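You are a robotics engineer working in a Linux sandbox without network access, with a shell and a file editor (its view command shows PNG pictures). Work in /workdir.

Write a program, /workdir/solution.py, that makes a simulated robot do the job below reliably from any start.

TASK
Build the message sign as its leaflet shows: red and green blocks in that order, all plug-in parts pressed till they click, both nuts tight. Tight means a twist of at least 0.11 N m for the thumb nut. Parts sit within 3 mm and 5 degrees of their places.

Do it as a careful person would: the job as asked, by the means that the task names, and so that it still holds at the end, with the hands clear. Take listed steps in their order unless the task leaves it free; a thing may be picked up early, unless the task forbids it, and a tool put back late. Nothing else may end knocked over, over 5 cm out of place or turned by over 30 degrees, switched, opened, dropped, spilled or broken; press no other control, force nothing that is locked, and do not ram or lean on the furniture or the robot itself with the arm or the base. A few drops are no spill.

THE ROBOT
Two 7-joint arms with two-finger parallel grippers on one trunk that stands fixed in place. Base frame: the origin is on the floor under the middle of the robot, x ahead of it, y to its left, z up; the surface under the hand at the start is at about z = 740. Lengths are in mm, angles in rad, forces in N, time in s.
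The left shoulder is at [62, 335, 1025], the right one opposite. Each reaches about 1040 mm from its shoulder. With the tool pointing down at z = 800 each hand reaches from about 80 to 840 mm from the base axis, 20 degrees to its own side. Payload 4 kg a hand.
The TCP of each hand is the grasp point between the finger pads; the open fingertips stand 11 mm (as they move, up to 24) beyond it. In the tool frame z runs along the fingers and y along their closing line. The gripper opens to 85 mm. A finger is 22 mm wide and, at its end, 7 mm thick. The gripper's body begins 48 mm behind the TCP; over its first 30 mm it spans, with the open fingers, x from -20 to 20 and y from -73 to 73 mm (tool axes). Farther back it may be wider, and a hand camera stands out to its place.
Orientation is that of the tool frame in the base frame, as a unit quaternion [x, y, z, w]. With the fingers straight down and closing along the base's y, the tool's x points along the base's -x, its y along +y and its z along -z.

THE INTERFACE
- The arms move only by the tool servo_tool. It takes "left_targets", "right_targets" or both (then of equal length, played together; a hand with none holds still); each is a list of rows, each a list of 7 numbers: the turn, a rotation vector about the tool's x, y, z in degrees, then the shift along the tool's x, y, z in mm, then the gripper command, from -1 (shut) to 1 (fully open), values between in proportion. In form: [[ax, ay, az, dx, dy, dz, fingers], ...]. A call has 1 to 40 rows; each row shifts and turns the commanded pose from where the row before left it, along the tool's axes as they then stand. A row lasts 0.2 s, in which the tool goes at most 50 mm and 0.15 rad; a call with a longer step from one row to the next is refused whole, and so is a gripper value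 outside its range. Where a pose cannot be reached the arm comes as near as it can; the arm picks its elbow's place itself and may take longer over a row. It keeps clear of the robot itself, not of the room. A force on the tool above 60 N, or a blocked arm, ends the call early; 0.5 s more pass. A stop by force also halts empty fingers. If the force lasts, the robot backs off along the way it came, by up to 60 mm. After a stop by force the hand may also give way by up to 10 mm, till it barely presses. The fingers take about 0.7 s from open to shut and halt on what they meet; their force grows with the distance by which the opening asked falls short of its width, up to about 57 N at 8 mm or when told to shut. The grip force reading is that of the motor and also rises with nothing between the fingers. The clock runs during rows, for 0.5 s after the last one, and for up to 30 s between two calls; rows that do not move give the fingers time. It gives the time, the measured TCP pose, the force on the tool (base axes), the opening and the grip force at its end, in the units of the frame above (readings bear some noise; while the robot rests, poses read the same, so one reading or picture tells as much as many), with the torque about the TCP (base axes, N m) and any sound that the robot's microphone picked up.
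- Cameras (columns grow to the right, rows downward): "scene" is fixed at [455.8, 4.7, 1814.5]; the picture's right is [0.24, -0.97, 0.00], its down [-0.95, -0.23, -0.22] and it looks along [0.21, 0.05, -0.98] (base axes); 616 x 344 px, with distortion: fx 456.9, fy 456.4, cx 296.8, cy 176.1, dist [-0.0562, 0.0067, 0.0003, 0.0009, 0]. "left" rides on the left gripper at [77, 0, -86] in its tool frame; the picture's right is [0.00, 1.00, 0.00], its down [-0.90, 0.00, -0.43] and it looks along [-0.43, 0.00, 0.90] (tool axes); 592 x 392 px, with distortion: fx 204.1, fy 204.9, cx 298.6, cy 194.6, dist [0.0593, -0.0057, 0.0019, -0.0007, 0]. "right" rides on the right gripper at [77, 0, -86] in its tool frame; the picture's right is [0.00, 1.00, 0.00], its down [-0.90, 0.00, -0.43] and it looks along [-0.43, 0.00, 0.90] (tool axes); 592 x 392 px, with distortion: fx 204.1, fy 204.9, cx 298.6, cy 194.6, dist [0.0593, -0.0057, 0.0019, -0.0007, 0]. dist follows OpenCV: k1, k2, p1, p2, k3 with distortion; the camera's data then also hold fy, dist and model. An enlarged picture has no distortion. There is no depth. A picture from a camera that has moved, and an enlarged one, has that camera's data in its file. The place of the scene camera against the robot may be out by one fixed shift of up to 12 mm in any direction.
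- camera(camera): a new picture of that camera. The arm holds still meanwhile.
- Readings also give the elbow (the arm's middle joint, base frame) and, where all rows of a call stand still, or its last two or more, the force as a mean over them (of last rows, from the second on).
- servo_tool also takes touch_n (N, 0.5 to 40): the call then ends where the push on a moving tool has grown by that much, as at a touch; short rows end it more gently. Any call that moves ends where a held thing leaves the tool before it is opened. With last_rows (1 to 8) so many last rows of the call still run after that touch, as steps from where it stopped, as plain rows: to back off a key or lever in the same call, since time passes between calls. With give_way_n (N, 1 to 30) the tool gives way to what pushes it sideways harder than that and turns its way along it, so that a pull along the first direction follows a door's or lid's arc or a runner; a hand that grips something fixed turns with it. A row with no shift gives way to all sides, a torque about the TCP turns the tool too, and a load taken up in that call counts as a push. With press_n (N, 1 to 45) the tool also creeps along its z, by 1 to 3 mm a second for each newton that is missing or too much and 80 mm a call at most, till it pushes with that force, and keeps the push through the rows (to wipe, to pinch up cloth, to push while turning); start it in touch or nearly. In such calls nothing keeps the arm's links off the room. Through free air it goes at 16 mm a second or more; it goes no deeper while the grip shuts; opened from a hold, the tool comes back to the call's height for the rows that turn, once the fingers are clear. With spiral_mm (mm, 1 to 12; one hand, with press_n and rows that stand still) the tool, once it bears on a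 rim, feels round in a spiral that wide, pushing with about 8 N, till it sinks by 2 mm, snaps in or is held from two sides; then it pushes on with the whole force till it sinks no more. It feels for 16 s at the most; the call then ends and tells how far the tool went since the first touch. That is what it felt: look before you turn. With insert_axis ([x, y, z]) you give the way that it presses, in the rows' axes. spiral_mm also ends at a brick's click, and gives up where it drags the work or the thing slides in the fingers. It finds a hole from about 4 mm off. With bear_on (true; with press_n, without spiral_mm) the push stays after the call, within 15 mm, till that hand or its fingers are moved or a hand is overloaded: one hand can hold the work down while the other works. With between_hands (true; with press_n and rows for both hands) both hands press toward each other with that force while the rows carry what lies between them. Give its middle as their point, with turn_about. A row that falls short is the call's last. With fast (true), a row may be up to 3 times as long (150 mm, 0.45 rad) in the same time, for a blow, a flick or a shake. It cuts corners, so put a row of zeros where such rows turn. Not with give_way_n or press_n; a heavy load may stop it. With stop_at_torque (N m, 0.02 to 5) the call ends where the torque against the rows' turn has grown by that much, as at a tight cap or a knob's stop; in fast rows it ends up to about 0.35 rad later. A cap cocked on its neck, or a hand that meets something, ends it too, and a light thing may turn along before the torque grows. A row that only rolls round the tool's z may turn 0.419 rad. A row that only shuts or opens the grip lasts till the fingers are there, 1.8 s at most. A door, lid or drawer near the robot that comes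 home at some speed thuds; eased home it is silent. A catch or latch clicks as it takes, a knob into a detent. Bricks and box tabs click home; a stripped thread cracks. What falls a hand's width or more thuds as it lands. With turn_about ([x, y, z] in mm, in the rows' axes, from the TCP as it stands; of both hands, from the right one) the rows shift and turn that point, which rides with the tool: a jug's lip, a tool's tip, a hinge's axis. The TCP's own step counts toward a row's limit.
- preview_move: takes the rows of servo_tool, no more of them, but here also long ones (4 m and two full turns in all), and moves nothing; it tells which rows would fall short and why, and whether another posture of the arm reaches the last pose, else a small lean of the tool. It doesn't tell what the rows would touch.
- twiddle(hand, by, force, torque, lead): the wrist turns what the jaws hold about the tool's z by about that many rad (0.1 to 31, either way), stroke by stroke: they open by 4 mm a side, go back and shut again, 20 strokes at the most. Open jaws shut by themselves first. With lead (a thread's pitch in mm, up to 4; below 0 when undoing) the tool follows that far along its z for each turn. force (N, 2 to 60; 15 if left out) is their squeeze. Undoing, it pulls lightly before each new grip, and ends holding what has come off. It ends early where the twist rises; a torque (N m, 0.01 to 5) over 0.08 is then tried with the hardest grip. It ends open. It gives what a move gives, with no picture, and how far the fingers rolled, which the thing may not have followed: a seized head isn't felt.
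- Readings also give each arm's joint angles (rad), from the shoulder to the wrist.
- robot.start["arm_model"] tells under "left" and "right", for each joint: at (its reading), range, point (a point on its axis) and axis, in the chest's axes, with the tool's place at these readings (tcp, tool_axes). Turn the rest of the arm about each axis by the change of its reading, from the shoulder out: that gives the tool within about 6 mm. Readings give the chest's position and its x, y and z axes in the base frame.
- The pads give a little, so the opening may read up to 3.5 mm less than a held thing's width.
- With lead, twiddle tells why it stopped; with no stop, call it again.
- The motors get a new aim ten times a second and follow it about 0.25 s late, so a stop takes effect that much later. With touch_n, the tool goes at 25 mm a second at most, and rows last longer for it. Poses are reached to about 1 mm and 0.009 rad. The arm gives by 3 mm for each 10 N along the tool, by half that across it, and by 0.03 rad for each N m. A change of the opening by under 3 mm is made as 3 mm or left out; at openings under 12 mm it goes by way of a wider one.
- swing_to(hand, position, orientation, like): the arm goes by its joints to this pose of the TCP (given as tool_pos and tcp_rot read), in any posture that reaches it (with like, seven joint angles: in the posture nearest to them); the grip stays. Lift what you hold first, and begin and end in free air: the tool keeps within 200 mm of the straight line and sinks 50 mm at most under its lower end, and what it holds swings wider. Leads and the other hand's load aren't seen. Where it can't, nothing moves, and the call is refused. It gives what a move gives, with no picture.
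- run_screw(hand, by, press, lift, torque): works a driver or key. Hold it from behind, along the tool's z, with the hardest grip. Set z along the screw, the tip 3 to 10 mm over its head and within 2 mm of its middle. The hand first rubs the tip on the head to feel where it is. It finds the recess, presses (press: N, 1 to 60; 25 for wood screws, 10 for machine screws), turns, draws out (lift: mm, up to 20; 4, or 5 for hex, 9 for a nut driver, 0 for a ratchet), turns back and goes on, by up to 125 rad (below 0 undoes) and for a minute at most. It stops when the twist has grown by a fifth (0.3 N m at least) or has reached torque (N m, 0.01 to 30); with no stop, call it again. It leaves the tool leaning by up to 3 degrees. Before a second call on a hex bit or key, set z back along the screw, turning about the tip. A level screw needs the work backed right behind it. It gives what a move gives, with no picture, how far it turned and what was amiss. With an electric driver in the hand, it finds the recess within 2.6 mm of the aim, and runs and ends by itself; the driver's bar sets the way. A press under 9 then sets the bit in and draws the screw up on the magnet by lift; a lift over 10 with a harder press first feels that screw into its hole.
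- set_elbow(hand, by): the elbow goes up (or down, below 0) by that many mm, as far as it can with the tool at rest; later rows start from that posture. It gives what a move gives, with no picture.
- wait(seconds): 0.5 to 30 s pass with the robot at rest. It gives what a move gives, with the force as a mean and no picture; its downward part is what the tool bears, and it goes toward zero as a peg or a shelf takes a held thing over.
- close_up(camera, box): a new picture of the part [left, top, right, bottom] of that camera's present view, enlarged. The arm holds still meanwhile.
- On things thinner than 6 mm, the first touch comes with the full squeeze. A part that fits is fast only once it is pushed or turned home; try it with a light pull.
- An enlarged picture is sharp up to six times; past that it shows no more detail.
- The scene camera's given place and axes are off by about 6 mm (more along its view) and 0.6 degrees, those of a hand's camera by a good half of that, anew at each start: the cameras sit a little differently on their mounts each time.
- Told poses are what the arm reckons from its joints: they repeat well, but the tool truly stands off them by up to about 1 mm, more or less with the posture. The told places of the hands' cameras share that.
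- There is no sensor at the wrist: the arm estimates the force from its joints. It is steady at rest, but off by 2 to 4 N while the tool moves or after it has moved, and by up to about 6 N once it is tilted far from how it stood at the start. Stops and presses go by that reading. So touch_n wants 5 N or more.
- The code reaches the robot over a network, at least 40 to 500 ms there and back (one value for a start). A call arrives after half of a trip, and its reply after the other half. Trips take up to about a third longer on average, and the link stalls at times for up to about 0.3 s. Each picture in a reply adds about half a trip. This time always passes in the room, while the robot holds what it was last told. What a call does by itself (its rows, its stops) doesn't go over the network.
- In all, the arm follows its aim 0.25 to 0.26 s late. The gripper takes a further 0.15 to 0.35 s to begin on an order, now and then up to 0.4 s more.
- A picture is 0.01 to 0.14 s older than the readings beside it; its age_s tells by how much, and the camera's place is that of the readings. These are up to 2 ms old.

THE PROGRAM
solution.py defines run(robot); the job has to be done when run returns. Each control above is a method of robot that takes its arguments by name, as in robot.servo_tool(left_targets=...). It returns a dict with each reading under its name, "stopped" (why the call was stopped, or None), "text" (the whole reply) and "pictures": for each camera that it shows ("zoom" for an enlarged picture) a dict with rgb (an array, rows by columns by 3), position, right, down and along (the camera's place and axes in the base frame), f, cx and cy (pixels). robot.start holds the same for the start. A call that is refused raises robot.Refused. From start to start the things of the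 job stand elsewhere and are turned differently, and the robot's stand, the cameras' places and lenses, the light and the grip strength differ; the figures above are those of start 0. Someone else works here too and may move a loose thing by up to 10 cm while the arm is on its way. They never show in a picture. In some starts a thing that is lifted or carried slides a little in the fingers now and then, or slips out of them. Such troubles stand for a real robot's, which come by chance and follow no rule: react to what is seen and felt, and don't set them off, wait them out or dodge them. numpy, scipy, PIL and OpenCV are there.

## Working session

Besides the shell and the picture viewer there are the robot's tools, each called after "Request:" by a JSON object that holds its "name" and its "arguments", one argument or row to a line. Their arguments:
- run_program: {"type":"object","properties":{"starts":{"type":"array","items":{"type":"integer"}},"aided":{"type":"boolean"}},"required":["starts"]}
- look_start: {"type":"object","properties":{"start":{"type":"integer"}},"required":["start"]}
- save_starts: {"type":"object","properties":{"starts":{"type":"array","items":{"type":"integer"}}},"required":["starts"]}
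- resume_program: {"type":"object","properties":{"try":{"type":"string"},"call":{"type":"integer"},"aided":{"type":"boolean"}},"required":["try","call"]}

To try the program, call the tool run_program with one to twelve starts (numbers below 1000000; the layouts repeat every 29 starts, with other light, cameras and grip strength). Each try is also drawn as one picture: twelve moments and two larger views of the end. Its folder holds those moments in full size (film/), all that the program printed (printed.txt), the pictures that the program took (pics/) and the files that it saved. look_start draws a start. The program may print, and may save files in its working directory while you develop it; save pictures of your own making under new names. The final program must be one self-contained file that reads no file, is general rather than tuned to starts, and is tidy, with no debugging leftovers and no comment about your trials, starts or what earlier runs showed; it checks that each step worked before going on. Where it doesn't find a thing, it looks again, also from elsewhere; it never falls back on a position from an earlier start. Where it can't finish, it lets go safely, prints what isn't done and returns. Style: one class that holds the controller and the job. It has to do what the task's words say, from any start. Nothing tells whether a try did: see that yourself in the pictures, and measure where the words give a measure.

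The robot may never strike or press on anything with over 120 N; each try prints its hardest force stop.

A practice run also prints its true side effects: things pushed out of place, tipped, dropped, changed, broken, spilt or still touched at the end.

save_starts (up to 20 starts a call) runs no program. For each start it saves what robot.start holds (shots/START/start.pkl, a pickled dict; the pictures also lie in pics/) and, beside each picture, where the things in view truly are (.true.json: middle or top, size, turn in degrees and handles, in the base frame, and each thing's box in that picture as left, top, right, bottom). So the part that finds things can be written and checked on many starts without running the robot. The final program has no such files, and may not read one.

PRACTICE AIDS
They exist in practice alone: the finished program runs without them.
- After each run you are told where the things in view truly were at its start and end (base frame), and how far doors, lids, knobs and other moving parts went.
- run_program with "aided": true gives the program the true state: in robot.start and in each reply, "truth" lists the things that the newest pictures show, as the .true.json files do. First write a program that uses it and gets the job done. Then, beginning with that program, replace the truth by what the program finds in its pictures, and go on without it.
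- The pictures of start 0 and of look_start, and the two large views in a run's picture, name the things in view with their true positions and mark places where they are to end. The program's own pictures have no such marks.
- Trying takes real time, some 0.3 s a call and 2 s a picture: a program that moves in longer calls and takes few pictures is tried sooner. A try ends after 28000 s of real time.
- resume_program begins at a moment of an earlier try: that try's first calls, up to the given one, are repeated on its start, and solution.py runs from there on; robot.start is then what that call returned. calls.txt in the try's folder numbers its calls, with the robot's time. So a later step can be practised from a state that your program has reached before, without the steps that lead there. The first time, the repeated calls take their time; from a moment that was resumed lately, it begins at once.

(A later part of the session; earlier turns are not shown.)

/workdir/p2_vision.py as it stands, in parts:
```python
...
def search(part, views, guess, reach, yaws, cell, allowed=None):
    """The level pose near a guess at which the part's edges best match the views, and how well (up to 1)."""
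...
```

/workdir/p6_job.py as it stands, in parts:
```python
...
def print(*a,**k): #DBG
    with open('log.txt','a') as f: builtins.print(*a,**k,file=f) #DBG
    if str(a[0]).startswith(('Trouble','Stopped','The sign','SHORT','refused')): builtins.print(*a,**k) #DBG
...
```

Request:
{"name": "run_program", "arguments": {
  "starts": [101,102,103,104,105,106,107,108,109,110]
}}

```text
start 101: the program ran to its end; ended at 1100 s after 484 calls; force stops 0; side effects: none; picture: runs/043_start101/film.png
truly, at the start (base frame, mm): sign back plate middle [644.0, 21.0, 764.0], turned -97.0 degrees; driver board middle [532.0, 202.0, 758.0], turned -93.0 degrees; sign surround middle [535.0, -175.0, 752.0], turned -92.0 degrees; sign window middle [796.0, 247.0, 755.0], turned -89.0 degrees; sign bezel middle [782.0, -139.0, 756.0], turned -96.0 degrees; green dot matrix block middle [690.0, 347.0, 747.0], turned -60.0 degrees; red dot matrix block middle [617.0, 252.0, 747.0], turned 18.0 degrees; red dot matrix block middle [611.0, -327.0, 747.0], turned 162.0 degrees; green dot matrix block middle [631.0, -198.0, 747.0], turned -53.0 degrees; red dot matrix block middle [607.0, 357.0, 747.0], turned 55.0 degrees; red dot matrix block middle [699.0, 254.0, 747.0], turned -105.0 degrees; controller card middle [473.0, -266.0, 747.0], turned -10.0 degrees; buzzer middle [470.0, -214.0, 748.0], turned -76.0 degrees; thumb nut middle [624.0, -386.0, 747.0], turned -179.0 degrees; thumb nut middle [524.0, -412.0, 747.0], turned 86.0 degrees; buzzer holder middle [690.0, -270.0, 745.0], turned -90.0 degrees
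truly, at the end (base frame, mm): sign back plate middle [645.0, 21.0, 764.0], turned -97.0 degrees; driver board middle [645.0, 20.0, 756.0], turned -97.0 degrees; sign surround middle [645.0, 20.0, 760.0], turned -97.0 degrees; sign window middle [645.0, 21.0, 773.0], turned -97.0 degrees; sign bezel middle [645.0, 20.0, 777.0], turned -97.0 degrees; green dot matrix block middle [656.0, 117.0, 762.0], turned -97.0 degrees; red dot matrix block middle [652.0, 78.0, 762.0], turned -97.0 degrees; red dot matrix block middle [638.0, -37.0, 762.0], turned -97.0 degrees; green dot matrix block middle [643.0, 1.0, 762.0], turned 83.0 degrees; red dot matrix block middle [633.0, -76.0, 762.0], turned -97.0 degrees; red dot matrix block middle [647.0, 40.0, 762.0], turned 83.0 degrees; thumb nut middle [664.0, 178.0, 787.0], turned -179.0 degrees; thumb nut middle [626.0, -136.0, 787.0], turned 107.0 degrees; power lead middle [619.0, -525.0, 743.0]; power plug middle [714.0, -477.0, 747.0], turned -90.0 degrees; power plug middle [714.0, -573.0, 747.0], turned -90.0 degrees
The sign is built.

start 102: the program ran to its end; ended at 1382 s after 682 calls; force stops 3, the hardest at 60 N; side effects: none; picture: runs/043_start102/film.png
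truly, at the start (base frame, mm): sign back plate middle [714.0, -36.0, 764.0], turned -93.0 degrees; driver board middle [550.0, 140.0, 758.0], turned -88.0 degrees; sign surround middle [566.0, -245.0, 752.0], turned -88.0 degrees; sign window middle [862.0, 208.0, 755.0], turned -90.0 degrees; sign bezel middle [862.0, -235.0, 756.0], turned -89.0 degrees; green dot matrix block middle [651.0, 307.0, 747.0], turned -104.0 degrees; red dot matrix block middle [779.0, 328.0, 747.0], turned -144.0 degrees; red dot matrix block middle [643.0, -254.0, 747.0], turned 126.0 degrees; green dot matrix block middle [676.0, -348.0, 747.0], turned -66.0 degrees; red dot matrix block middle [649.0, 232.0, 747.0], turned -81.0 degrees; red dot matrix block middle [711.0, 215.0, 747.0], turned -97.0 degrees; controller card middle [762.0, -239.0, 747.0], turned -79.0 degrees; buzzer middle [724.0, -456.0, 748.0], turned -97.0 degrees; thumb nut middle [503.0, -205.0, 747.0], turned -77.0 degrees; thumb nut middle [633.0, -85.0, 747.0], turned 136.0 degrees; parts rest middle [550.0, 140.0, 747.0], turned -88.0 degrees
truly, at the end (base frame, mm): sign back plate middle [685.0, -34.0, 764.0], turned -84.0 degrees; driver board middle [686.0, -34.0, 756.0], turned -84.0 degrees; sign surround middle [686.0, -34.0, 760.0], turned -84.0 degrees; sign window middle [686.0, -33.0, 773.0], turned -84.0 degrees; sign bezel middle [686.0, -33.0, 777.0], turned -84.0 degrees; green dot matrix block middle [676.0, 63.0, 762.0], turned 96.0 degrees; red dot matrix block middle [695.0, -130.0, 762.0], turned -84.0 degrees; red dot matrix block middle [684.0, -14.0, 762.0], turned -84.0 degrees; green dot matrix block middle [688.0, -53.0, 762.0], turned 96.0 degrees; red dot matrix block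 middle [680.0, 24.0, 762.0], turned -84.0 degrees; red dot matrix block middle [691.0, -92.0, 762.0], turned -84.0 degrees; controller card middle [698.0, -165.0, 762.0], turned 95.0 degrees; thumb nut middle [701.0, -191.0, 787.0], turned -93.0 degrees; thumb nut middle [670.0, 124.0, 787.0], turned 121.0 degrees; power lead middle [669.0, -575.0, 743.0]; power plug middle [764.0, -527.0, 747.0], turned -90.0 degrees
SHORT right stopped in row 4 (right hand): the force on the tool passed its limit at 60 N (the readings are from after the stop); the commanded pose is now the measured one [1.97 0.74 9.9 ] 0.3679264283023178 70 [0.077, 1.134, -0.494, 0.88, 0.471, 1.211, 1.187] [439.0, -307.2, 1205.0] [-4.0, -1.7, 5.5] ['stops so far: 2, the hardest at 60 N', 'stopped in row 4 (right hand): the force on the tool passed its limit at 60 N (the readings are from after the stop); the commanded pose is now the me']
SHORT right stopped in row 3 (right hand): the force on the tool passed its limit at 60 N (the readings are from after the stop); the commanded pose is now the measured one [ 0.33 -0.83 -1.6 ] 0.29417896424217393 70 [0.079, 1.138, -0.478, 0.883, 0.459, 1.206, 1.196] [440.2, -306.0, 1204.0] [-2.8, -1.6, 5.4] ['heard: snap', 'stops so far: 3, the hardest at 60 N', 'stopped in row 3 (right hand): the force on the tool passed its limit at 60 N (the readings are from after the stop); the commanded pose is now the me']
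The sign is built.

start 103: the program ran to its end; ended at 936 s after 592 calls; force stops 0; side effects: none; picture: runs/043_start103/film.png
truly, at the start (base frame, mm): sign back plate middle [618.0, -91.0, 764.0], turned -86.0 degrees; driver board middle [454.0, 112.0, 758.0], turned -92.0 degrees; sign surround middle [467.0, -272.0, 752.0], turned -88.0 degrees; sign window middle [721.0, 109.0, 755.0], turned -93.0 degrees; sign bezel middle [762.0, -254.0, 756.0], turned -86.0 degrees; green dot matrix block middle [618.0, 224.0, 747.0], turned 169.0 degrees; red dot matrix block middle [560.0, 155.0, 747.0], turned -44.0 degrees; red dot matrix block middle [565.0, -510.0, 747.0], turned 51.0 degrees; green dot matrix block middle [740.0, -475.0, 747.0], turned 121.0 degrees; red dot matrix block middle [570.0, 309.0, 747.0], turned -63.0 degrees; red dot matrix block middle [634.0, 128.0, 747.0], turned -84.0 degrees; controller card middle [666.0, -489.0, 747.0], turned 12.0 degrees; buzzer middle [552.0, -334.0, 748.0], turned -7.0 degrees; thumb nut middle [547.0, -289.0, 747.0], turned 50.0 degrees; thumb nut middle [578.0, -407.0, 747.0], turned 101.0 degrees; parts rest middle [454.0, 112.0, 747.0], turned -92.0 degrees
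truly, at the end (base frame, mm): sign back plate middle [548.0, -210.0, 768.0], turned -66.0 degrees; driver board middle [548.0, -210.0, 760.0], turned -66.0 degrees; sign surround middle [548.0, -210.0, 764.0], turned -66.0 degrees; sign window middle [548.0, -209.0, 777.0], turned -66.0 degrees; sign bezel middle [547.0, -209.0, 781.0], turned -66.0 degrees; green dot matrix block middle [509.0, -121.0, 763.0], turned 114.0 degrees; red dot matrix block middle [540.0, -192.0, 765.0], turned -66.0 degrees; red dot matrix block middle [571.0, -263.0, 767.0], turned 114.0 degrees; green dot matrix block middle [556.0, -228.0, 766.0], turned -66.0 degrees; red dot matrix block middle [587.0, -299.0, 768.0], turned -66.0 degrees; red dot matrix block middle [525.0, -157.0, 764.0], turned -66.0 degrees; thumb nut middle [484.0, -64.0, 792.0], turned 60.0 degrees; thumb nut middle [577.0, -295.0, 789.0], turned 119.0 degrees; power lead middle [569.0, -625.0, 743.0]; power supply middle [602.0, 700.0, 754.0], turned -93.0 degrees; power plug middle [664.0, -577.0, 747.0], turned -90.0 degrees
SHORT right  [-0.01 -1.28 -5.1 ] 0.13411055156225524 46 [0.49, 1.131, -0.435, 0.744, 0.401, 1.326, 0.326] [398.0, -156.8, 1207.1] [0.9, -1.4, -6.2] []
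SHORT right  [-1.37  4.35  0.1 ] 0.3944587951706317 71 [0.447, 1.049, -0.44, 0.906, 0.394, 1.253, 0.312] [389.9, -179.2, 1237.0] [0.2, 5.2, -3.2] []
SHORT right stopped in row 10 (right hand): the held thing left the tool; the commanded pose is now the measured one [ 0.08 -3.78  1.29] 0.4450916853893872 256 [0.496, 0.36, -0.143, 1.759, 0.281, 0.829, -0.801] [192.0, -265.0, 1418.9] [1.4, 0.4, 0.7] ['heard: thud', 'stopped in row 10 (right hand): the held thing left the tool; the commanded pose is now the measured one']
Trouble: the sign is not where it was.
Trouble: the thumb nut is not where it was seen.
Trouble: the thumb nut is not where it was seen.
SHORT right stopped in row 5 (right hand): the held thing left the tool; the commanded pose is now the measured one [ -10.62 -243.33   -0.4 ] 18.416553199747664 69 [-0.054, 0.819, -0.524, 1.436, 0.449, 1.009, 0.218] [364.0, -353.0, 1315.0] [1.0, -0.6, 0.3] ['stopped in row 5 (right hand): the held thing left the tool; the commanded pose is now the measured one']
Trouble: the thumb nut slipped.
SHORT right  [-10.32 -10.91   2.81] 2.052529428991208 34 [-0.56, 1.155, -0.326, 0.627, 0.342, 1.126, 0.686] [381.8, -538.9, 1196.1] [-21.4, -1.0, 6.8] []
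Trouble: the thumb nut is not where it was seen.
Trouble: the thumb nut is not where it was seen.
Stopped. Not fitted: thumb nut, thumb nut.

start 104: the program ran to its end; ended at 1244 s after 506 calls; force stops 0; side effects: none; picture: runs/043_start104/film.png
truly, at the start (base frame, mm): sign back plate middle [572.0, 37.0, 764.0], turned -91.0 degrees; driver board middle [460.0, 253.0, 758.0], turned -93.0 degrees; sign surround middle [486.0, -153.0, 752.0], turned -92.0 degrees; sign window middle [753.0, 267.0, 755.0], turned -97.0 degrees; sign bezel middle [713.0, -186.0, 756.0], turned -93.0 degrees; green dot matrix block middle [648.0, 178.0, 747.0], turned 99.0 degrees; red dot matrix block middle [554.0, 345.0, 747.0], turned -53.0 degrees; red dot matrix block middle [627.0, -214.0, 747.0], turned -23.0 degrees; green dot matrix block middle [793.0, -156.0, 747.0], turned 92.0 degrees; red dot matrix block middle [662.0, 358.0, 747.0], turned -97.0 degrees; red dot matrix block middle [586.0, 275.0, 747.0], turned 30.0 degrees; controller card middle [473.0, -374.0, 747.0], turned -44.0 degrees; buzzer middle [551.0, -257.0, 748.0], turned 68.0 degrees; thumb nut middle [423.0, -228.0, 747.0], turned -122.0 degrees; thumb nut middle [682.0, -399.0, 747.0], turned 7.0 degrees; buzzer holder middle [640.0, -270.0, 745.0], turned -90.0 degrees
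truly, at the end (base frame, mm): sign back plate middle [569.0, 37.0, 764.0], turned -92.0 degrees; driver board middle [569.0, 37.0, 756.0], turned -92.0 degrees; sign surround middle [570.0, 37.0, 760.0], turned -92.0 degrees; sign window middle [569.0, 37.0, 773.0], turned -92.0 degrees; sign bezel middle [569.0, 37.0, 777.0], turned -92.0 degrees; green dot matrix block middle [572.0, 134.0, 762.0], turned 88.0 degrees; red dot matrix block middle [568.0, -21.0, 762.0], turned -92.0 degrees; red dot matrix block middle [570.0, 56.0, 762.0], turned 88.0 degrees; green dot matrix block middle [569.0, 17.0, 762.0], turned 88.0 degrees; red dot matrix block middle [566.0, -60.0, 762.0], turned 88.0 degrees; red dot matrix block middle [571.0, 95.0, 762.0], turned -92.0 degrees; thumb nut middle [574.0, 195.0, 787.0], turned -90.0 degrees; thumb nut middle [564.0, -121.0, 787.0], turned -6.0 degrees; power lead middle [569.0, -525.0, 743.0]; power plug middle [664.0, -477.0, 747.0], turned -90.0 degrees; power plug middle [664.0, -573.0, 747.0], turned -90.0 degrees
The sign is built.

start 105: the program ran to its end; ended at 1211 s after 545 calls; force stops 3, the hardest at 63 N; side effects: none; picture: runs/043_start105/film.png
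truly, at the start (base frame, mm): sign back plate middle [611.0, 71.0, 764.0], turned -87.0 degrees; driver board middle [461.0, 264.0, 758.0], turned -89.0 degrees; sign surround middle [493.0, -94.0, 752.0], turned -92.0 degrees; sign window middle [734.0, 259.0, 755.0], turned -90.0 degrees; sign bezel middle [728.0, -149.0, 756.0], turned -87.0 degrees; green dot matrix block middle [574.0, 391.0, 747.0], turned 80.0 degrees; red dot matrix block middle [549.0, 310.0, 747.0], turned 109.0 degrees; red dot matrix block middle [569.0, -337.0, 747.0], turned 168.0 degrees; green dot matrix block middle [577.0, -203.0, 747.0], turned -90.0 degrees; red dot matrix block middle [578.0, 458.0, 747.0], turned -163.0 degrees; red dot matrix block middle [614.0, 309.0, 747.0], turned 151.0 degrees; controller card middle [649.0, -300.0, 747.0], turned -64.0 degrees; buzzer middle [424.0, -64.0, 748.0], turned -47.0 degrees; thumb nut middle [514.0, -363.0, 747.0], turned 2.0 degrees; thumb nut middle [700.0, -382.0, 747.0], turned 158.0 degrees; parts rest middle [461.0, 264.0, 747.0], turned -89.0 degrees
truly, at the end (base frame, mm): sign back plate middle [613.0, 70.0, 764.0], turned -86.0 degrees; driver board middle [613.0, 70.0, 756.0], turned -87.0 degrees; sign surround middle [613.0, 70.0, 760.0], turned -86.0 degrees; sign window middle [613.0, 70.0, 773.0], turned -86.0 degrees; sign bezel middle [613.0, 70.0, 777.0], turned -86.0 degrees; green dot matrix block middle [607.0, 167.0, 762.0], turned -87.0 degrees; red dot matrix block middle [610.0, 128.0, 762.0], turned 93.0 degrees; red dot matrix block middle [617.0, 12.0, 762.0], turned -87.0 degrees; green dot matrix block middle [614.0, 51.0, 762.0], turned -87.0 degrees; red dot matrix block middle [619.0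, -27.0, 762.0], turned 93.0 degrees; red dot matrix block middle [612.0, 89.0, 762.0], turned 93.0 degrees; thumb nut middle [603.0, 228.0, 787.0], turned -2.0 degrees; thumb nut middle [622.0, -88.0, 787.0], turned 156.0 degrees; power lead middle [569.0, -475.0, 743.0]; power plug middle [664.0, -523.0, 747.0], turned -90.0 degrees; data plug middle [666.0, -597.0, 747.0], turned -90.0 degrees
SHORT right stopped in row 2 (right hand): the force on the tool passed its limit at 62 N (the readings are from after the stop); the commanded pose is now the measured one [0.32 0.38 7.3 ] 0.23889872962184303 110 [0.171, 1.082, -0.654, 1.105, 0.634, 1.141, 0.813] [424.9, -273.1, 1226.1] [-1.4, -0.3, 1.5] ['stops so far: 1, the hardest at 62 N', 'stopped in row 2 (right hand): the force on the tool passed its limit at 62 N (the readings are from after the stop); the commanded pose is now the me']
SHORT right stopped in row 3 (right hand): the force on the tool passed its limit at 63 N (the readings are from after the stop); the commanded pose is now the measured one [0.26 0.35 7.5 ] 0.2630713130008009 110 [0.18, 1.075, -0.628, 1.107, 0.609, 1.131, 0.827] [423.0, -269.8, 1228.7] [-3.0, -2.3, 3.2] ['stops so far: 2, the hardest at 63 N', 'stopped in row 3 (right hand): the force on the tool passed its limit at 63 N (the readings are from after the stop); the commanded pose is now the me']
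SHORT right stopped in row 3 (right hand): the force on the tool passed its limit at 60 N (the readings are from after the stop); the commanded pose is now the measured one [2.98 1.86 7.91] 0.3879904629505978 110 [0.192, 1.072, -0.602, 1.094, 0.581, 1.126, 0.841] [422.0, -265.9, 1229.8] [-1.8, 0.1, 1.9] ['stops so far: 3, the hardest at 63 N', 'stopped in row 3 (right hand): the force on the tool passed its limit at 60 N (the readings are from after the stop); the commanded pose is now the me']
Trouble: the fingers missed the thumb nut.
The sign is built.

start 106: the program ran to its end; ended at 1034 s after 459 calls; force stops 0; side effects: none; picture: runs/043_start106/film.png
truly, at the start (base frame, mm): sign back plate middle [572.0, -95.0, 764.0], turned -94.0 degrees; driver board middle [411.0, 153.0, 758.0], turned -94.0 degrees; sign surround middle [424.0, -250.0, 752.0], turned -90.0 degrees; sign window middle [677.0, 162.0, 755.0], turned -87.0 degrees; sign bezel middle [683.0, -246.0, 756.0], turned -89.0 degrees; green dot matrix block middle [590.0, 212.0, 747.0], turned -152.0 degrees; red dot matrix block middle [512.0, 176.0, 747.0], turned 176.0 degrees; red dot matrix block middle [625.0, -462.0, 747.0], turned 81.0 degrees; green dot matrix block middle [641.0, -528.0, 747.0], turned -115.0 degrees; red dot matrix block middle [588.0, 290.0, 747.0], turned 88.0 degrees; red dot matrix block middle [590.0, 118.0, 747.0], turned 73.0 degrees; controller card middle [358.0, -138.0, 747.0], turned 3.0 degrees; buzzer middle [511.0, -307.0, 748.0], turned -32.0 degrees; thumb nut middle [494.0, -185.0, 747.0], turned 141.0 degrees; thumb nut middle [540.0, -412.0, 747.0], turned 96.0 degrees; parts rest middle [411.0, 153.0, 747.0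], turned -94.0 degrees
truly, at the end (base frame, mm): sign back plate middle [571.0, -96.0, 764.0], turned -94.0 degrees; driver board middle [571.0, -96.0, 756.0], turned -94.0 degrees; sign surround middle [571.0, -96.0, 760.0], turned -94.0 degrees; sign window middle [571.0, -96.0, 773.0], turned -94.0 degrees; sign bezel middle [571.0, -96.0, 777.0], turned -94.0 degrees; green dot matrix block middle [577.0, 1.0, 762.0], turned 86.0 degrees; red dot matrix block middle [572.0, -77.0, 762.0], turned 86.0 degrees; red dot matrix block middle [567.0, -154.0, 762.0], turned -94.0 degrees; green dot matrix block middle [570.0, -116.0, 762.0], turned -94.0 degrees; red dot matrix block middle [565.0, -193.0, 762.0], turned 86.0 degrees; red dot matrix block middle [575.0, -38.0, 762.0], turned 86.0 degrees; controller card middle [562.0, -228.0, 762.0], turned 86.0 degrees; thumb nut middle [581.0, 62.0, 787.0], turned 155.0 degrees; thumb nut middle [561.0, -254.0, 787.0], turned 104.0 degrees; power lead middle [519.0, -625.0, 743.0]; power plug middle [614.0, -577.0, 747.0], turned -90.0 degrees
The sign is built.

start 107: the program ran to its end; ended at 1205 s after 512 calls; force stops 0; side effects: none; picture: runs/043_start107/film.png
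truly, at the start (base frame, mm): sign back plate middle [597.0, -29.0, 764.0], turned -83.0 degrees; driver board middle [480.0, 175.0, 758.0], turned -90.0 degrees; sign surround middle [435.0, -291.0, 752.0], turned -84.0 degrees; sign window middle [776.0, 181.0, 755.0], turned -94.0 degrees; sign bezel middle [724.0, -190.0, 756.0], turned -92.0 degrees; green dot matrix block middle [684.0, 262.0, 747.0], turned 165.0 degrees; red dot matrix block middle [573.0, 216.0, 747.0], turned 26.0 degrees; red dot matrix block middle [533.0, -267.0, 747.0], turned 49.0 degrees; green dot matrix block middle [535.0, -394.0, 747.0], turned -32.0 degrees; red dot matrix block middle [666.0, 348.0, 747.0], turned 122.0 degrees; red dot matrix block middle [412.0, 222.0, 747.0], turned -90.0 degrees; controller card middle [808.0, -193.0, 747.0], turned 139.0 degrees; buzzer middle [507.0, -322.0, 748.0], turned -172.0 degrees; thumb nut middle [633.0, -372.0, 747.0], turned 43.0 degrees; thumb nut middle [520.0, -499.0, 747.0], turned 87.0 degrees; parts rest middle [480.0, 175.0, 747.0], turned -90.0 degrees
truly, at the end (base frame, mm): sign back plate middle [594.0, -28.0, 764.0], turned -84.0 degrees; driver board middle [595.0, -28.0, 756.0], turned -84.0 degrees; sign surround middle [594.0, -28.0, 760.0], turned -84.0 degrees; sign window middle [594.0, -28.0, 773.0], turned -84.0 degrees; sign bezel middle [594.0, -28.0, 777.0], turned -84.0 degrees; green dot matrix block middle [584.0, 68.0, 762.0], turned 96.0 degrees; red dot matrix block middle [592.0, -9.0, 762.0], turned -84.0 degrees; red dot matrix block middle [601.0, -86.0, 762.0], turned 96.0 degrees; green dot matrix block middle [597.0, -47.0, 762.0], turned 96.0 degrees; red dot matrix block middle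 [605.0, -124.0, 762.0], turned 96.0 degrees; red dot matrix block middle [588.0, 30.0, 762.0], turned -84.0 degrees; controller card middle [609.0, -159.0, 762.0], turned 96.0 degrees; thumb nut middle [576.0, 129.0, 787.0], turned 88.0 degrees; thumb nut middle [612.0, -185.0, 787.0], turned 111.0 degrees; power lead middle [569.0, -575.0, 743.0]; power plug middle [664.0, -527.0, 747.0], turned -90.0 degrees
SHORT right  [-3.54  2.98 -0.9 ] 0.17408067538081717 133 [0.173, 0.956, -0.52, 1.243, 0.485, 1.061, 0.946] [397.8, -277.0, 1270.0] [0.6, -1.0, -1.4] []
SHORT right  [-2.03  5.64 -1.06] 0.194409054495374 143 [0.047, 0.976, -0.661, 1.281, 0.623, 1.089, 0.909] [406.0, -320.0, 1264.0] [1.5, -2.6, -1.1] []
The sign is built.

start 108: the program ran to its end; ended at 1559 s after 591 calls; force stops 0; side effects: none; picture: runs/043_start108/film.png
truly, at the start (base frame, mm): sign back plate middle [697.0, -49.0, 764.0], turned -90.0 degrees; driver board middle [575.0, 154.0, 758.0], turned -103.0 degrees; sign surround middle [587.0, -260.0, 752.0], turned -87.0 degrees; sign window middle [812.0, 150.0, 755.0], turned -91.0 degrees; sign bezel middle [824.0, -229.0, 756.0], turned -90.0 degrees; green dot matrix block middle [736.0, 348.0, 747.0], turned -126.0 degrees; red dot matrix block middle [730.0, 173.0, 747.0], turned -104.0 degrees; red dot matrix block middle [768.0, -466.0, 747.0], turned 83.0 degrees; green dot matrix block middle [692.0, -406.0, 747.0], turned -72.0 degrees; red dot matrix block middle [635.0, 362.0, 747.0], turned -59.0 degrees; red dot matrix block middle [673.0, 246.0, 747.0], turned -11.0 degrees; controller card middle [582.0, -480.0, 747.0], turned 176.0 degrees; buzzer middle [606.0, -42.0, 748.0], turned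 -178.0 degrees; thumb nut middle [518.0, -178.0, 747.0], turned -34.0 degrees; thumb nut middle [673.0, -299.0, 747.0], turned 95.0 degrees; parts rest middle [575.0, 154.0, 747.0], turned -103.0 degrees
truly, at the end (base frame, mm): sign back plate middle [649.0, -49.0, 764.0], turned -91.0 degrees; driver board middle [649.0, -49.0, 756.0], turned -91.0 degrees; sign surround middle [649.0, -50.0, 760.0], turned -91.0 degrees; sign window middle [649.0, -49.0, 773.0], turned -91.0 degrees; sign bezel middle [649.0, -49.0, 777.0], turned -91.0 degrees; green dot matrix block middle [650.0, 48.0, 762.0], turned 89.0 degrees; red dot matrix block middle [650.0, 9.0, 762.0], turned 89.0 degrees; red dot matrix block middle [649.0, -107.0, 762.0], turned 89.0 degrees; green dot matrix block middle [649.0, -68.0, 762.0], turned 89.0 degrees; red dot matrix block middle [650.0, -30.0, 762.0], turned -92.0 degrees; red dot matrix block middle [648.0, -146.0, 762.0], turned 89.0 degrees; buzzer middle [651.0, 83.0, 762.0], turned 91.0 degrees; thumb nut middle [651.0, 109.0, 787.0], turned -5.0 degrees; thumb nut middle [647.0, -207.0, 787.0], turned 89.0 degrees; power lead middle [669.0, -575.0, 743.0]; power plug middle [764.0, -527.0, 747.0], turned -90.0 degrees
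SHORT left  [13.2   6.65  2.64] 1.5091097268622358 229 [-0.3, 0.333, 0.236, 1.602, -0.073, 1.22, -0.997] [190.9, 376.0, 1421.9] [-1.6, -0.2, -0.9] []
Trouble: the fingers missed the red block.
SHORT right  [-2.33 -4.55 -0.3 ] 0.6632776189506191 92 [0.183, 1.021, -0.415, 1.042, 0.38, 1.148, 0.997] [412.0, -271.0, 1246.8] [0.6, -0.8, 0.4] []
The sign is built.

start 109: the program ran to its end; ended at 870 s after 487 calls; force stops 0; side effects: none; picture: runs/043_start109/film.png
truly, at the start (base frame, mm): sign back plate middle [727.0, -59.0, 764.0], turned -90.0 degrees; driver board middle [554.0, 102.0, 758.0], turned -91.0 degrees; sign surround middle [558.0, -263.0, 752.0], turned -88.0 degrees; sign window middle [870.0, 136.0, 755.0], turned -80.0 degrees; sign bezel middle [884.0, -253.0, 756.0], turned -86.0 degrees; green dot matrix block middle [737.0, 167.0, 747.0], turned 170.0 degrees; red dot matrix block middle [635.0, 178.0, 747.0], turned -100.0 degrees; red dot matrix block middle [644.0, -346.0, 747.0], turned 55.0 degrees; green dot matrix block middle [732.0, -282.0, 747.0], turned 150.0 degrees; red dot matrix block middle [722.0, 225.0, 747.0], turned 4.0 degrees; red dot matrix block middle [654.0, 264.0, 747.0], turned 102.0 degrees; controller card middle [715.0, -518.0, 747.0], turned 71.0 degrees; buzzer middle [624.0, -475.0, 748.0], turned 31.0 degrees; thumb nut middle [739.0, -458.0, 747.0], turned 103.0 degrees; thumb nut middle [623.0, -154.0, 747.0], turned -163.0 degrees; parts rest middle [554.0, 102.0, 747.0], turned -91.0 degrees
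truly, at the end (base frame, mm): sign back plate middle [677.0, -58.0, 764.0], turned -90.0 degrees; driver board middle [677.0, -58.0, 756.0], turned -90.0 degrees; sign surround middle [558.0, -263.0, 752.0], turned -88.0 degrees; sign window middle [870.0, 136.0, 755.0], turned -80.0 degrees; sign bezel middle [884.0, -253.0, 756.0], turned -86.0 degrees; green dot matrix block middle [677.0, 39.0, 762.0], turned 90.0 degrees; red dot matrix block middle [677.0, 0.0, 762.0], turned -90.0 degrees; red dot matrix block middle [677.0, -39.0, 762.0], turned 90.0 degrees; green dot matrix block middle [677.0, -78.0, 762.0], turned -90.0 degrees; red dot matrix block middle [599.0, -50.0, 751.0], turned -2.0 degrees; red dot matrix block middle [678.0, -117.0, 762.0], turned 90.0 degrees; controller card middle [715.0, -518.0, 747.0], turned 71.0 degrees; buzzer middle [624.0, -475.0, 748.0], turned 31.0 degrees; thumb nut middle [739.0, -458.0, 747.0], turned 103.0 degrees; thumb nut middle [597.0, -78.0, 747.0], turned -170.0 degrees; power lead middle [669.0, -625.0, 743.0]
Trouble: the red block is not where it was seen.
Trouble: the red block is not where it was seen.
Trouble: no red block is in sight.
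Trouble: the red block is not where it was seen.
Trouble: the red block is not where it was seen.
Trouble: no red block is in sight.
Trouble: the red block is not where it was seen.
Trouble: no red block is in sight.
Stopped. Not fitted: red block, buzzer, controller card, surround, window, bezel, thumb nut, thumb nut.

start 110: the program ran to its end; ended at 1292 s after 498 calls; force stops 0; side effects: none; picture: runs/043_start110/film.png
truly, at the start (base frame, mm): sign back plate middle [611.0, -123.0, 764.0], turned -89.0 degrees; driver board middle [460.0, 104.0, 758.0], turned -96.0 degrees; sign surround middle [466.0, -352.0, 752.0], turned -95.0 degrees; sign window middle [771.0, 33.0, 755.0], turned -91.0 degrees; sign bezel middle [714.0, -333.0, 756.0], turned -87.0 degrees; green dot matrix block middle [569.0, 152.0, 747.0], turned 60.0 degrees; red dot matrix block middle [679.0, 234.0, 747.0], turned -131.0 degrees; red dot matrix block middle [698.0, -574.0, 747.0], turned 164.0 degrees; green dot matrix block middle [558.0, -403.0, 747.0], turned -61.0 degrees; red dot matrix block middle [552.0, 234.0, 747.0], turned -2.0 degrees; red dot matrix block middle [667.0, 108.0, 747.0], turned -105.0 degrees; controller card middle [628.0, -475.0, 747.0], turned 170.0 degrees; buzzer middle [687.0, -68.0, 748.0], turned -106.0 degrees; thumb nut middle [808.0, -364.0, 747.0], turned 176.0 degrees; thumb nut middle [629.0, -357.0, 747.0], turned 10.0 degrees; parts rest middle [460.0, 104.0, 747.0], turned -96.0 degrees
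truly, at the end (base frame, mm): sign back plate middle [611.0, -122.0, 764.0], turned -87.0 degrees; driver board middle [611.0, -123.0, 756.0], turned -87.0 degrees; sign surround middle [611.0, -123.0, 760.0], turned -87.0 degrees; sign window middle [611.0, -123.0, 773.0], turned -87.0 degrees; sign bezel middle [611.0, -122.0, 777.0], turned -87.0 degrees; green dot matrix block middle [606.0, -26.0, 762.0], turned -87.0 degrees; red dot matrix block middle [616.0, -219.0, 762.0], turned -87.0 degrees; red dot matrix block middle [614.0, -181.0, 762.0], turned -87.0 degrees; green dot matrix block middle [612.0, -142.0, 762.0], turned 93.0 degrees; red dot matrix block middle [610.0, -103.0, 762.0], turned -87.0 degrees; red dot matrix block middle [608.0, -64.0, 762.0], turned -87.0 degrees; buzzer middle [604.0, 9.0, 762.0], turned -44.0 degrees; thumb nut middle [619.0, -280.0, 787.0], turned 142.0 degrees; thumb nut middle [603.0, 35.0, 787.0], turned 47.0 degrees; power supply middle [602.0, 650.0, 754.0], turned -93.0 degrees; power lead middle [569.0, -675.0, 743.0]
The sign is built.
```

```bash
cd /workdir; awk '/== step nut/{f=1} f' runs/043_start103/log.txt | cut -c1-230 | head -50
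```

```text
== step nut 158 t 632 call 412
  locate nut 0.83 0.69 ends 1 [ 547.8 -288.8  739.9] -0.0
  locate nut 0.83 0.8 ends 1 [ 547.4 -289.   740. ] -0.0
pick nut right 10.0 0 [-0.1 -0.3 -0.5] None
  taken 0.86 [ 0.86  0.41 -0.03] [-0.01  0.01  0.  ]
  held 0.58 [ 0.    0.04 -0.38] [-0.01  0.01 -0.  ] [0.58, 0.56, 0.0, 0.0]
  sign 0.93 [618.35 -90.18 740.03] 93.68 [0.22 0.47 0.29]
  stud 35.24 [ 0.07 -0.51 -0.  ]
lower nut right [-0.07  0.86  5.44] True False 
  thread 5.14 [-0.6, -1.8, 5.8] []
SHORT right  [-0.01 -1.28 -5.1 ] 0.13411055156225524 46 [0.49, 1.131, -0.435, 0.744, 0.401, 1.326, 0.326] [398.0, -156.8, 1207.1] [0.9, -1.4, -6.2] []
SHORT right  [-1.37  4.35  0.1 ] 0.3944587951706317 71 [0.447, 1.049, -0.44, 0.906, 0.394, 1.253, 0.312] [389.9, -179.2, 1237.0] [0.2, 5.2, -3.2] []
  held 0.73 [-0.    0.16 -0.5 ] [-0.04  0.01 -0.  ] [0.73, 0.73, 0.0, 0.0]
  sign 0.22 [615.83 -94.67 740.  ] 93.87 [0.76 1.7  0.3 ]
SHORT right stopped in row 10 (right hand): the held thing left the tool; the commanded pose is now the measured one [ 0.08 -3.78  1.29] 0.4450916853893872 256 [0.496, 0.36, -0.143, 1.759, 0.281, 0.829, -0.801] [192.0, -265.0, 141
  locate bezel 0.53 0.0 ends 0.0 [ 545.6 -206.1  775. ] 113.29
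  locate bezel 0.72 0.06 ends 0.03 [ 546.2 -205.8  775. ] 113.47
  locate bezel 0.52 0.14 ends 0.09 [ 546.2 -206.3  775. ] 113.38
Trouble: the sign is not where it was.
stock [('rest', 454, 114, 87), ('rest', 762, -254, 94), ('rest', 722, 109, 87), ('nut', 578, -408, 0), ('nut', 470, -54, 0), ('holder', 641, -370, 0)]
== step nut 158 t 721 call 468
  locate nut 0.5 0.23 ends 1 [481.8 -53.5 740. ] -0.0
  locate nut 0.41 0.0 ends 1 [493.5 -62.5 740. ] 0.0
  locate nut 0.55 0.38 ends 1 [489.7 -78.2 740. ] -0.0
Trouble: the thumb nut is not where it was seen.
stock [('rest', 454, 114, 87), ('rest', 762, -254, 94), ('rest', 722, 109, 87), ('nut', 578, -408, 0), ('nut', 508, -52, 0), ('holder', 640, -371, 0)]
== step nut 158 t 766 call 493
  locate nut 0.17 0.0 ends 1 [497.5 -44.5 740. ] 0.0
  locate nut 0.55 0.25 ends 1 [490.3 -65.7 740. ] -0.0
  locate nut 0.24 0.0 ends 1 [502. -54. 740.] 0.0
Trouble: the thumb nut is not where it was seen.
stock [('rest', 454, 114, 87), ('rest', 762, -254, 94), ('rest', 722, 109, 87), ('nut', 578, -408, 0), ('nut', 596, -370, 0), ('holder', 640, -370, 0)]
== step nut 158 t 811 call 518
  locate nut 0.82 0.77 ends 1 [ 578.4 -407.5  739.9] 0.0
  locate nut 0.85 0.73 ends 1 [ 578.  -407.1  739.9] -0.0
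pick nut right 9.7 0 [-0.1  0.1 -0.4] None
  taken 0.78 [-0.39  0.61 -0.01] [-0.02  0.01  0.  ]
SHORT right stopped in row 5 (right hand): the held thing left the tool; the commanded pose is now the measured one [ -10.62 -243.33   -0.4 ] 18.416553199747664 69 [-0.054, 0.819, -0.524, 1.436, 0.449, 1.009, 0.218] [364.0, -353.0
Trouble: the thumb nut slipped.
stock [('rest', 454, 114, 87), ('rest', 762, -254, 94), ('rest', 722, 109, 87), ('nut', 802, -672, 0), ('holder', 641, -370, 0)]
== step nut 158 t 865 call 554
SHORT right  [-10.32 -10.91   2.81] 2.052529428991208 34 [-0.56, 1.155, -0.326, 0.627, 0.342, 1.126, 0.686] [381.8, -538.9, 1196.1] [-21.4, -1.0, 6.8] []
  locate nut 0.09 0.0 ends 1 [ 809.5 -687.5  740. ] 0.0
  locate nut 0.05 0.0 ends 1 [ 808.5 -684.   740. ] 0.0
  locate nut 0.11 0.0 ends 1 [ 778. -652.  740.] 0.0
Trouble: the thumb nut is not where it was seen.
stock [('rest', 454, 114, 87), ('rest', 762, -254, 94), ('rest', 722, 109, 87), ('nut', 598, -368, 0), ('nut', 462, -52, 0), ('holder', 640, -371, 0)]
== step nut 158 t 910 call 583
  locate nut 0.49 0.2 ends 1 [484.4 -53.9 740. ] -0.0
  locate nut 0.21 0.0 ends 1 [466. -67. 740.] 0.0
```

```bash
cd /workdir && grep -n -E "== step|stock|Trouble|pick|label|locate" runs/043_start109/log.txt | cut -c1-260 | (head -16; echo ...; tail -42)
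```

```text
1:stock [('surround', 554, -266, 92), ('plate', 726, -58, 90), ('board', 554, 102, 90), ('rest', 554, 102, 90), ('bezel', 884, -254, 94), ('rest', 884, -254, 94), ('window', 869, 134, 101), ('rest', 869, 134, 101), ('red', 722, 224, 6), ('green', 733, -283, 60
3:stock [('surround', 554, -266, 92), ('plate', 726, -58, 90), ('board', 554, 102, 90), ('rest', 554, 102, 90), ('bezel', 884, -254, 94), ('rest', 884, -254, 94), ('window', 869, 134, 101), ('rest', 869, 134, 101), ('red', 722, 224, 6), ('red', 637, 177, 78), 
6:stock [('surround', 559, -264, 92), ('plate', 726, -61, 90), ('board', 554, 102, 90), ('rest', 554, 102, 90), ('bezel', 882, -251, 94), ('rest', 882, -251, 94), ('window', 869, 134, 101), ('rest', 869, 134, 101), ('red', 721, 224, 6), ('red', 653, 264, 12), 
7:== step plate 0 t 142 call 62
8:  locate plate 0.77 0.97 ends 0.92 [727.3 -59.2 739.6] 89.49
9:  locate plate 0.74 0.89 ends 0.97 [727.1 -59.1 740. ] 89.42
10:pick plate right 8.7 0 [-0.1 -0.3 -0.4] None
12:  locate plate 0.77 0.97 ends 0.91 [678.1 -59.  739.5] 90.19
13:== step board 0 t 197 call 84
14:  locate board 0.9 1.0 ends 1.0 [553.6 102.  753.9] 89.31
15:  locate board 0.82 0.9 ends 0.86 [553.6 102.  753.8] -90.7
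16:  locate board 0.91 0.98 ends 0.97 [554.9 101.6 754.3] 89.24
17:pick board right 9.2 0 [-0.3 -0.3 -0.2] None
24:== step green 96 t 233 call 108
25:  locate green 0.76 1.0 ends 1 [736.8 166.4 739.8] 79.56
26:  label [1.04 0.26]
...
```

```bash
cd /workdir && grep -n -E "== step|stock|Trouble|pick|label|locate" runs/043_start109/log.txt | sed -E "s/\('(surround|plate|board|rest|bezel|window)'[^)]*\), //g" | cut -c1-250 > tmp/o.txt; head -3 tmp/o.txt; tail -48 tmp/o.txt | head -40; grep -E "thread" runs/0{32,34,43}*/log.txt | awk '{print $3}' | sort -n | tr '\n' ' '
```

```text
1:stock [('red', 722, 224, 6), ('green', 733, -283, 60), ('card', 715, -521, 72), ('buzzer', 622, -478, 0), ('nut', 740, -460, 0), ('holder', 740, -374, 0)]
3:stock [('red', 722, 224, 6), ('red', 637, 177, 78), ('red', 642, -350, 54), ('red', 655, 264, 12), ('green', 733, -283, 60), ('green', 739, 166, 78), ('card', 715, -521, 72), ('buzzer', 622, -478, 0), ('nut', 740, -460, 0), ('nut', 622, -158, 0), (
6:stock [('red', 721, 224, 6), ('red', 653, 264, 12), ('red', 635, 177, 78), ('red', 644, -346, 54), ('green', 733, -281, 60), ('green', 738, 166, 78), ('card', 715, -517, 72), ('buzzer', 624, -474, 0), ('nut', 740, -458, 0), ('nut', 624, -156, 0), (
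66:  locate red 0.84 1.0 ends 1 [722.2 224.5 740.2] -176.12
67:pick red left 9.9 0 [ 0.4 -0.2  1.3] None
69:  locate red 0.36 0.34 ends 1 [597.  -47.1 740. ] 165.67
70:  locate red 0.36 0.34 ends 1 [600.5 -47.1 740. ] -171.55
71:  locate red 0.42 0.39 ends 1 [597.4 -49.2 740. ] 168.79
72:Trouble: the red block is not where it was seen.
73:stock [('red', 654, 265, 12), ('red', 600, -46, 0), ('card', 715, -517, 72), ('buzzer', 624, -474, 0), ('nut', 740, -458, 0), ('nut', 600, -78, 0), ('holder', 740, -371, 0)]
74:== step red -58 t 477 call 280
75:  locate red 0.36 0.34 ends 1 [597.5 -46.6 740. ] -12.91
76:  locate red 0.36 0.32 ends 1 [600.6 -46.3 740. ] 8.5
77:  locate red 0.42 0.36 ends 1 [597.  -49.6 740. ] -11.25
78:Trouble: the red block is not where it was seen.
79:stock [('red', 655, 264, 12), ('card', 716, -518, 72), ('buzzer', 624, -474, 0), ('nut', 740, -458, 0), ('nut', 598, -78, 0), ('holder', 740, -370, 0)]
80:== step red -58 t 531 call 310
81:  locate red 0.82 1.0 ends 1 [654.4 264.3 740.3] 11.89
82:  label [1.02 0.3 ]
83:  locate red 0.85 1.0 ends 1 [654.1 264.4 740.2] -78.12
84:pick red left 9.9 0 [ 0.1  0.5 -0. ] None
86:  locate red 0.78 1.0 ends 1 [539.2 -48.3 740.1] -90.04
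87:  label [0.95 0.28]
88:  locate red 0.85 1.0 ends 1 [539.  -48.3 740.3] -90.05
89:pick red right 9.6 0 [-0.4 -0.6  0.3] None
95:  press 20 False 20.2;  press 32 True 32.6;== step red -96 t 618 call 360
96:Trouble: no red block is in sight.
97:stock [('red', 760, -588, 12), ('card', 715, -517, 72), ('buzzer', 624, -474, 0), ('nut', 740, -458, 0), ('nut', 598, -78, 0), ('holder', 740, -370, 0)]
98:== step red -96 t 644 call 379
99:  locate red 0.05 0.06 ends 1 [ 758.3 -587.5  740. ] 6.74
100:  locate red 0.07 0.09 ends 1 [ 756.7 -591.2  740. ] -2.37
101:  locate red 0.05 0.06 ends 1 [ 760.1 -586.7  740. ] 0.01
102:Trouble: the red block is not where it was seen.
103:stock [('red', 759, -680, 0), ('card', 716, -518, 72), ('buzzer', 624, -474, 0), ('nut', 740, -458, 0), ('nut', 598, -78, 0), ('holder', 740, -370, 0)]
104:== step red -96 t 704 call 409
105:  locate red 0.05 0.05 ends 1 [ 758.5 -657.   740. ] -6.07
106:  locate red 0.07 0.1 ends 1 [ 755.8 -688.2  740. ] -1.93
107:  locate red 0.06 0.05 ends 1 [ 760.7 -684.3  740. ] 2.68
108:Trouble: the red block is not where it was seen.
109:stock [('card', 716, -518, 72), ('buzzer', 624, -474, 0), ('nut', 740, -458, 0), ('nut', 598, -76, 0), ('holder', 740, -369, 0)]
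110:== step red -96 t 763 call 439
111:Trouble: no red block is in sight.
112:stock [('red', 761, -564, 78), ('card', 715, -517, 72), ('buzzer', 624, -474, 0), ('nut', 740, -458, 0), ('nut', 598, -78, 0), ('holder', 740, -369, 0)]
3.3 3.55 3.58 3.59 3.6 3.64 3.72 3.94 4.03 4.09 4.12 4.16 4.18 4.21 4.23 4.27 4.27 4.28 4.29 4.3 4.32 4.34 4.38 4.38 4.4 4.41 4.42 4.42 4.44 4.45 4.49 4.5 4.51 4.53 4.54 4.55 4.57 4.59 4.62 4.62 4.63 4.74 4.77 4.77 4.78 4.8 4.81 4.82 4.83 4.84 4.87 5.14 
```

View /workdir/runs/043_start109/film.png

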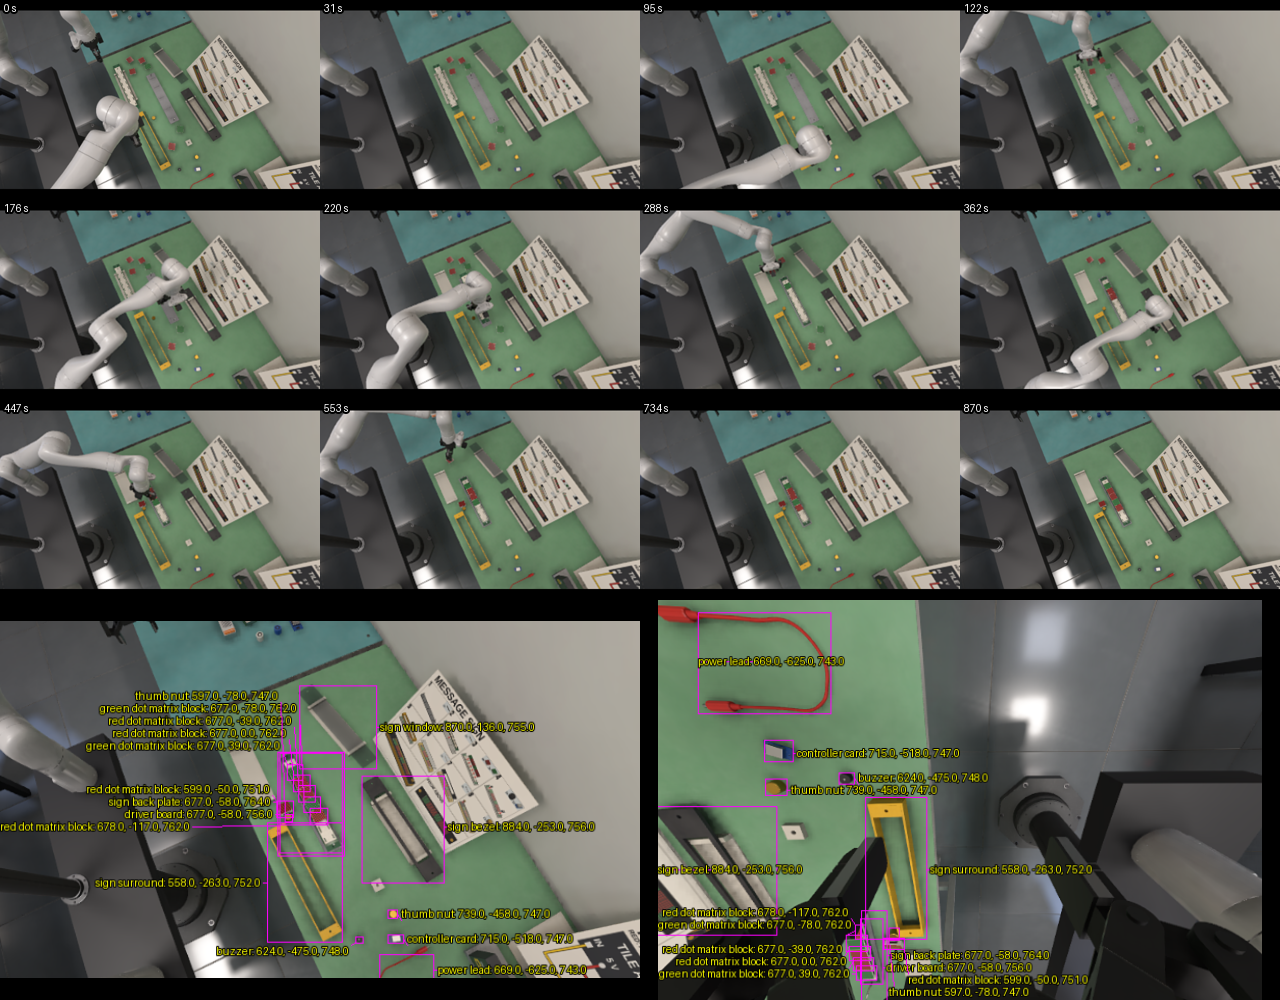

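```bash
cd /workdir && grep -n -E "== step|pick|nut" runs/043_start109/log.txt | grep -v stock | cut -c1-150 | head -24; sed -n 60,68p runs/043_start109/log.txt | cut -c1-150; awk '$1>=262 && $1<=282' runs/043_start109/calls.txt | tr '\n' ';'; cat pic.py; cat vv.py | head -40
```

```text
7:== step plate 0 t 142 call 62
10:pick plate right 8.7 0 [-0.1 -0.3 -0.4] None
13:== step board 0 t 197 call 84
17:pick board right 9.2 0 [-0.3 -0.3 -0.2] None
24:== step green 96 t 233 call 108
28:pick green left 8.1 0 [-0.5  0.  -0.2] None
33:  press 20 False 20.9;  press 32 True 33.0;== step red 58 t 277 call 136
37:pick red left 9.5 0 [-0.2  0.1 -0.2] None
44:  press 20 False 19.4;  press 32 True 32.4;== step red 19 t 317 call 166
48:pick red right 9.6 0 [-0.4  0.3 -0.4] None
53:  press 20 False 19.9;  press 32 True 31.5;== step green -19 t 356 call 194
57:pick green right 9.8 0 [-0.  -0.2 -0.2] None
63:  press 20 False 20.5;  press 32 False 31.6;  press 45 True 44.9;== step red -58 t 395 call 224
67:pick red left 9.9 0 [ 0.4 -0.2  1.3] None
74:== step red -58 t 477 call 280
80:== step red -58 t 531 call 310
84:pick red left 9.9 0 [ 0.1  0.5 -0. ] None
89:pick red right 9.6 0 [-0.4 -0.6  0.3] None
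95:  press 20 False 20.2;  press 32 True 32.6;== step red -96 t 618 call 360
98:== step red -96 t 644 call 379
104:== step red -96 t 704 call 409
110:== step red -96 t 763 call 439
113:== step red -96 t 799 call 457
119:== step red -96 t 854 call 485
  sign 1.0 [677.19 -58.1  739.95] 90.14 [0.09 0.07 0.24]
   settle [0.67 0.14 0.63] [-0.02 -0.09  0.09]
lower green right [-0.13  0.04  1.33] False False 
  press 20 False 20.5;  press 32 False 31.6;  press 45 True 44.9;== step red -58 t 395 call 224
  locate red 0.77 1.0 ends 1 [721.9 224.7 740.2] 3.87
  label [0.31 1.  ]
  locate red 0.84 1.0 ends 1 [722.2 224.5 740.2] -176.12
pick red left 9.9 0 [ 0.4 -0.2  1.3] None
  taken 1.0 [0.48 0.55 0.23] [ 0.08  0.14 -0.18]
262 453.8 s servo_tool;263 456.1 s swing_to;264 458.3 s servo_tool;265 460.0 s swing_to;266 460.1 s close_up;267 461.7 s servo_tool;268 461.9 s close_up;269 463.6 s servo_tool;270 463.7 s close_up;271 465.1 s servo_tool;272 465.2 s close_up;273 469.1 s servo_tool;274 471.1 s swing_to;275 473.7 s servo_tool;276 473.9 s close_up;277 475.6 s servo_tool;278 475.7 s close_up;279 477.3 s servo_tool;280 477.4 s close_up;281 493.0 s servo_tool;282 493.9 s servo_tool;import glob,sys
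def pics(run):
    calls=[int(l.split()[0]) for l in open(run+'/calls.txt') if 'close_up' in l]
    fs=sorted(glob.glob(run+'/pics/*zoom.png'),key=lambda f:int(f.split('/')[-1].split('_')[0]))
    return dict(zip(calls,fs)) if len(calls)==len(fs) else (print('MISMATCH',len(calls),len(fs)),dict(zip(calls[::-1],fs[::-1])))[1]
if __name__=='__main__':
    from mont import mont
    P=pics(sys.argv[1]); a,b=int(sys.argv[2]),int(sys.argv[3]); ks=sorted(k for k in P if a<=k<=b); print(ks)
    n=int(sys.argv[4]) if sys.argv[4:] else 3
    mont([P[k] for k in ks],'tmp/m.png',n,1290//n)
import sys,pickle; sys.path.insert(0,'/workdir')
exec(open('/workdir/off.py').read())
from pic import pics
I=np.linalg.inv
class Run:
    def __init__(s,r):
        s.r='runs/'+r; s.P=pics(s.r); s.d=pickle.load(open(sorted(glob.glob(s.r+'/state_*.pkl'))[0],'rb'))[0]
    def ks(s,a,b): return [k for k in sorted(s.P) if a<=k<=b]
    def V(s,k,hand,gap=85):
        v=view(s.P[k],s.d['fix'][hand]); v['tool']=v['told']@I(s.d['mount'][hand]); v['boxes']=[(v['tool']@frame(m),np.add(h,1.)) for m,h in hand_boxes(gap)[:-1]]; return v
```

```bash
cd /workdir && python3 - <<'EOF'
import re,glob
out=[]
for f in sorted(glob.glob('runs/*/log.txt')+glob.glob('runs/*/printed.txt')):
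    t=open(f).read().split('\n')
    L=[l for l in t if re.search(r'lower nut|  thread|  tw |CHECK nut',l)]
    if not L: continue
    s=''
    for l in L:
        if 'lower nut' in l:
            m=re.findall(r'\[([^\]]*)\] (True|False)',l); s+=' L%s'%(m[-1][0].split()[2] if m else '?')
        elif 'thread' in l: s+=' T'+l.split()[1]
        elif 'tw ' in l: s+=' tw'+('!' if 'torque asked' in l else '0' if 'nothing' in l else '-')
        else: s+=' C'+l.split()[2]
    print(f.split('/')[1],s[:200])
EOF
```

```text
011_start0  tw- tw- tw- C0.0
012_start0  tw0 tw0 tw0 C0.0Traceback (most recent call last):
  File "<stdin>", line 10, in <module>
IndexError: list index out of range
```

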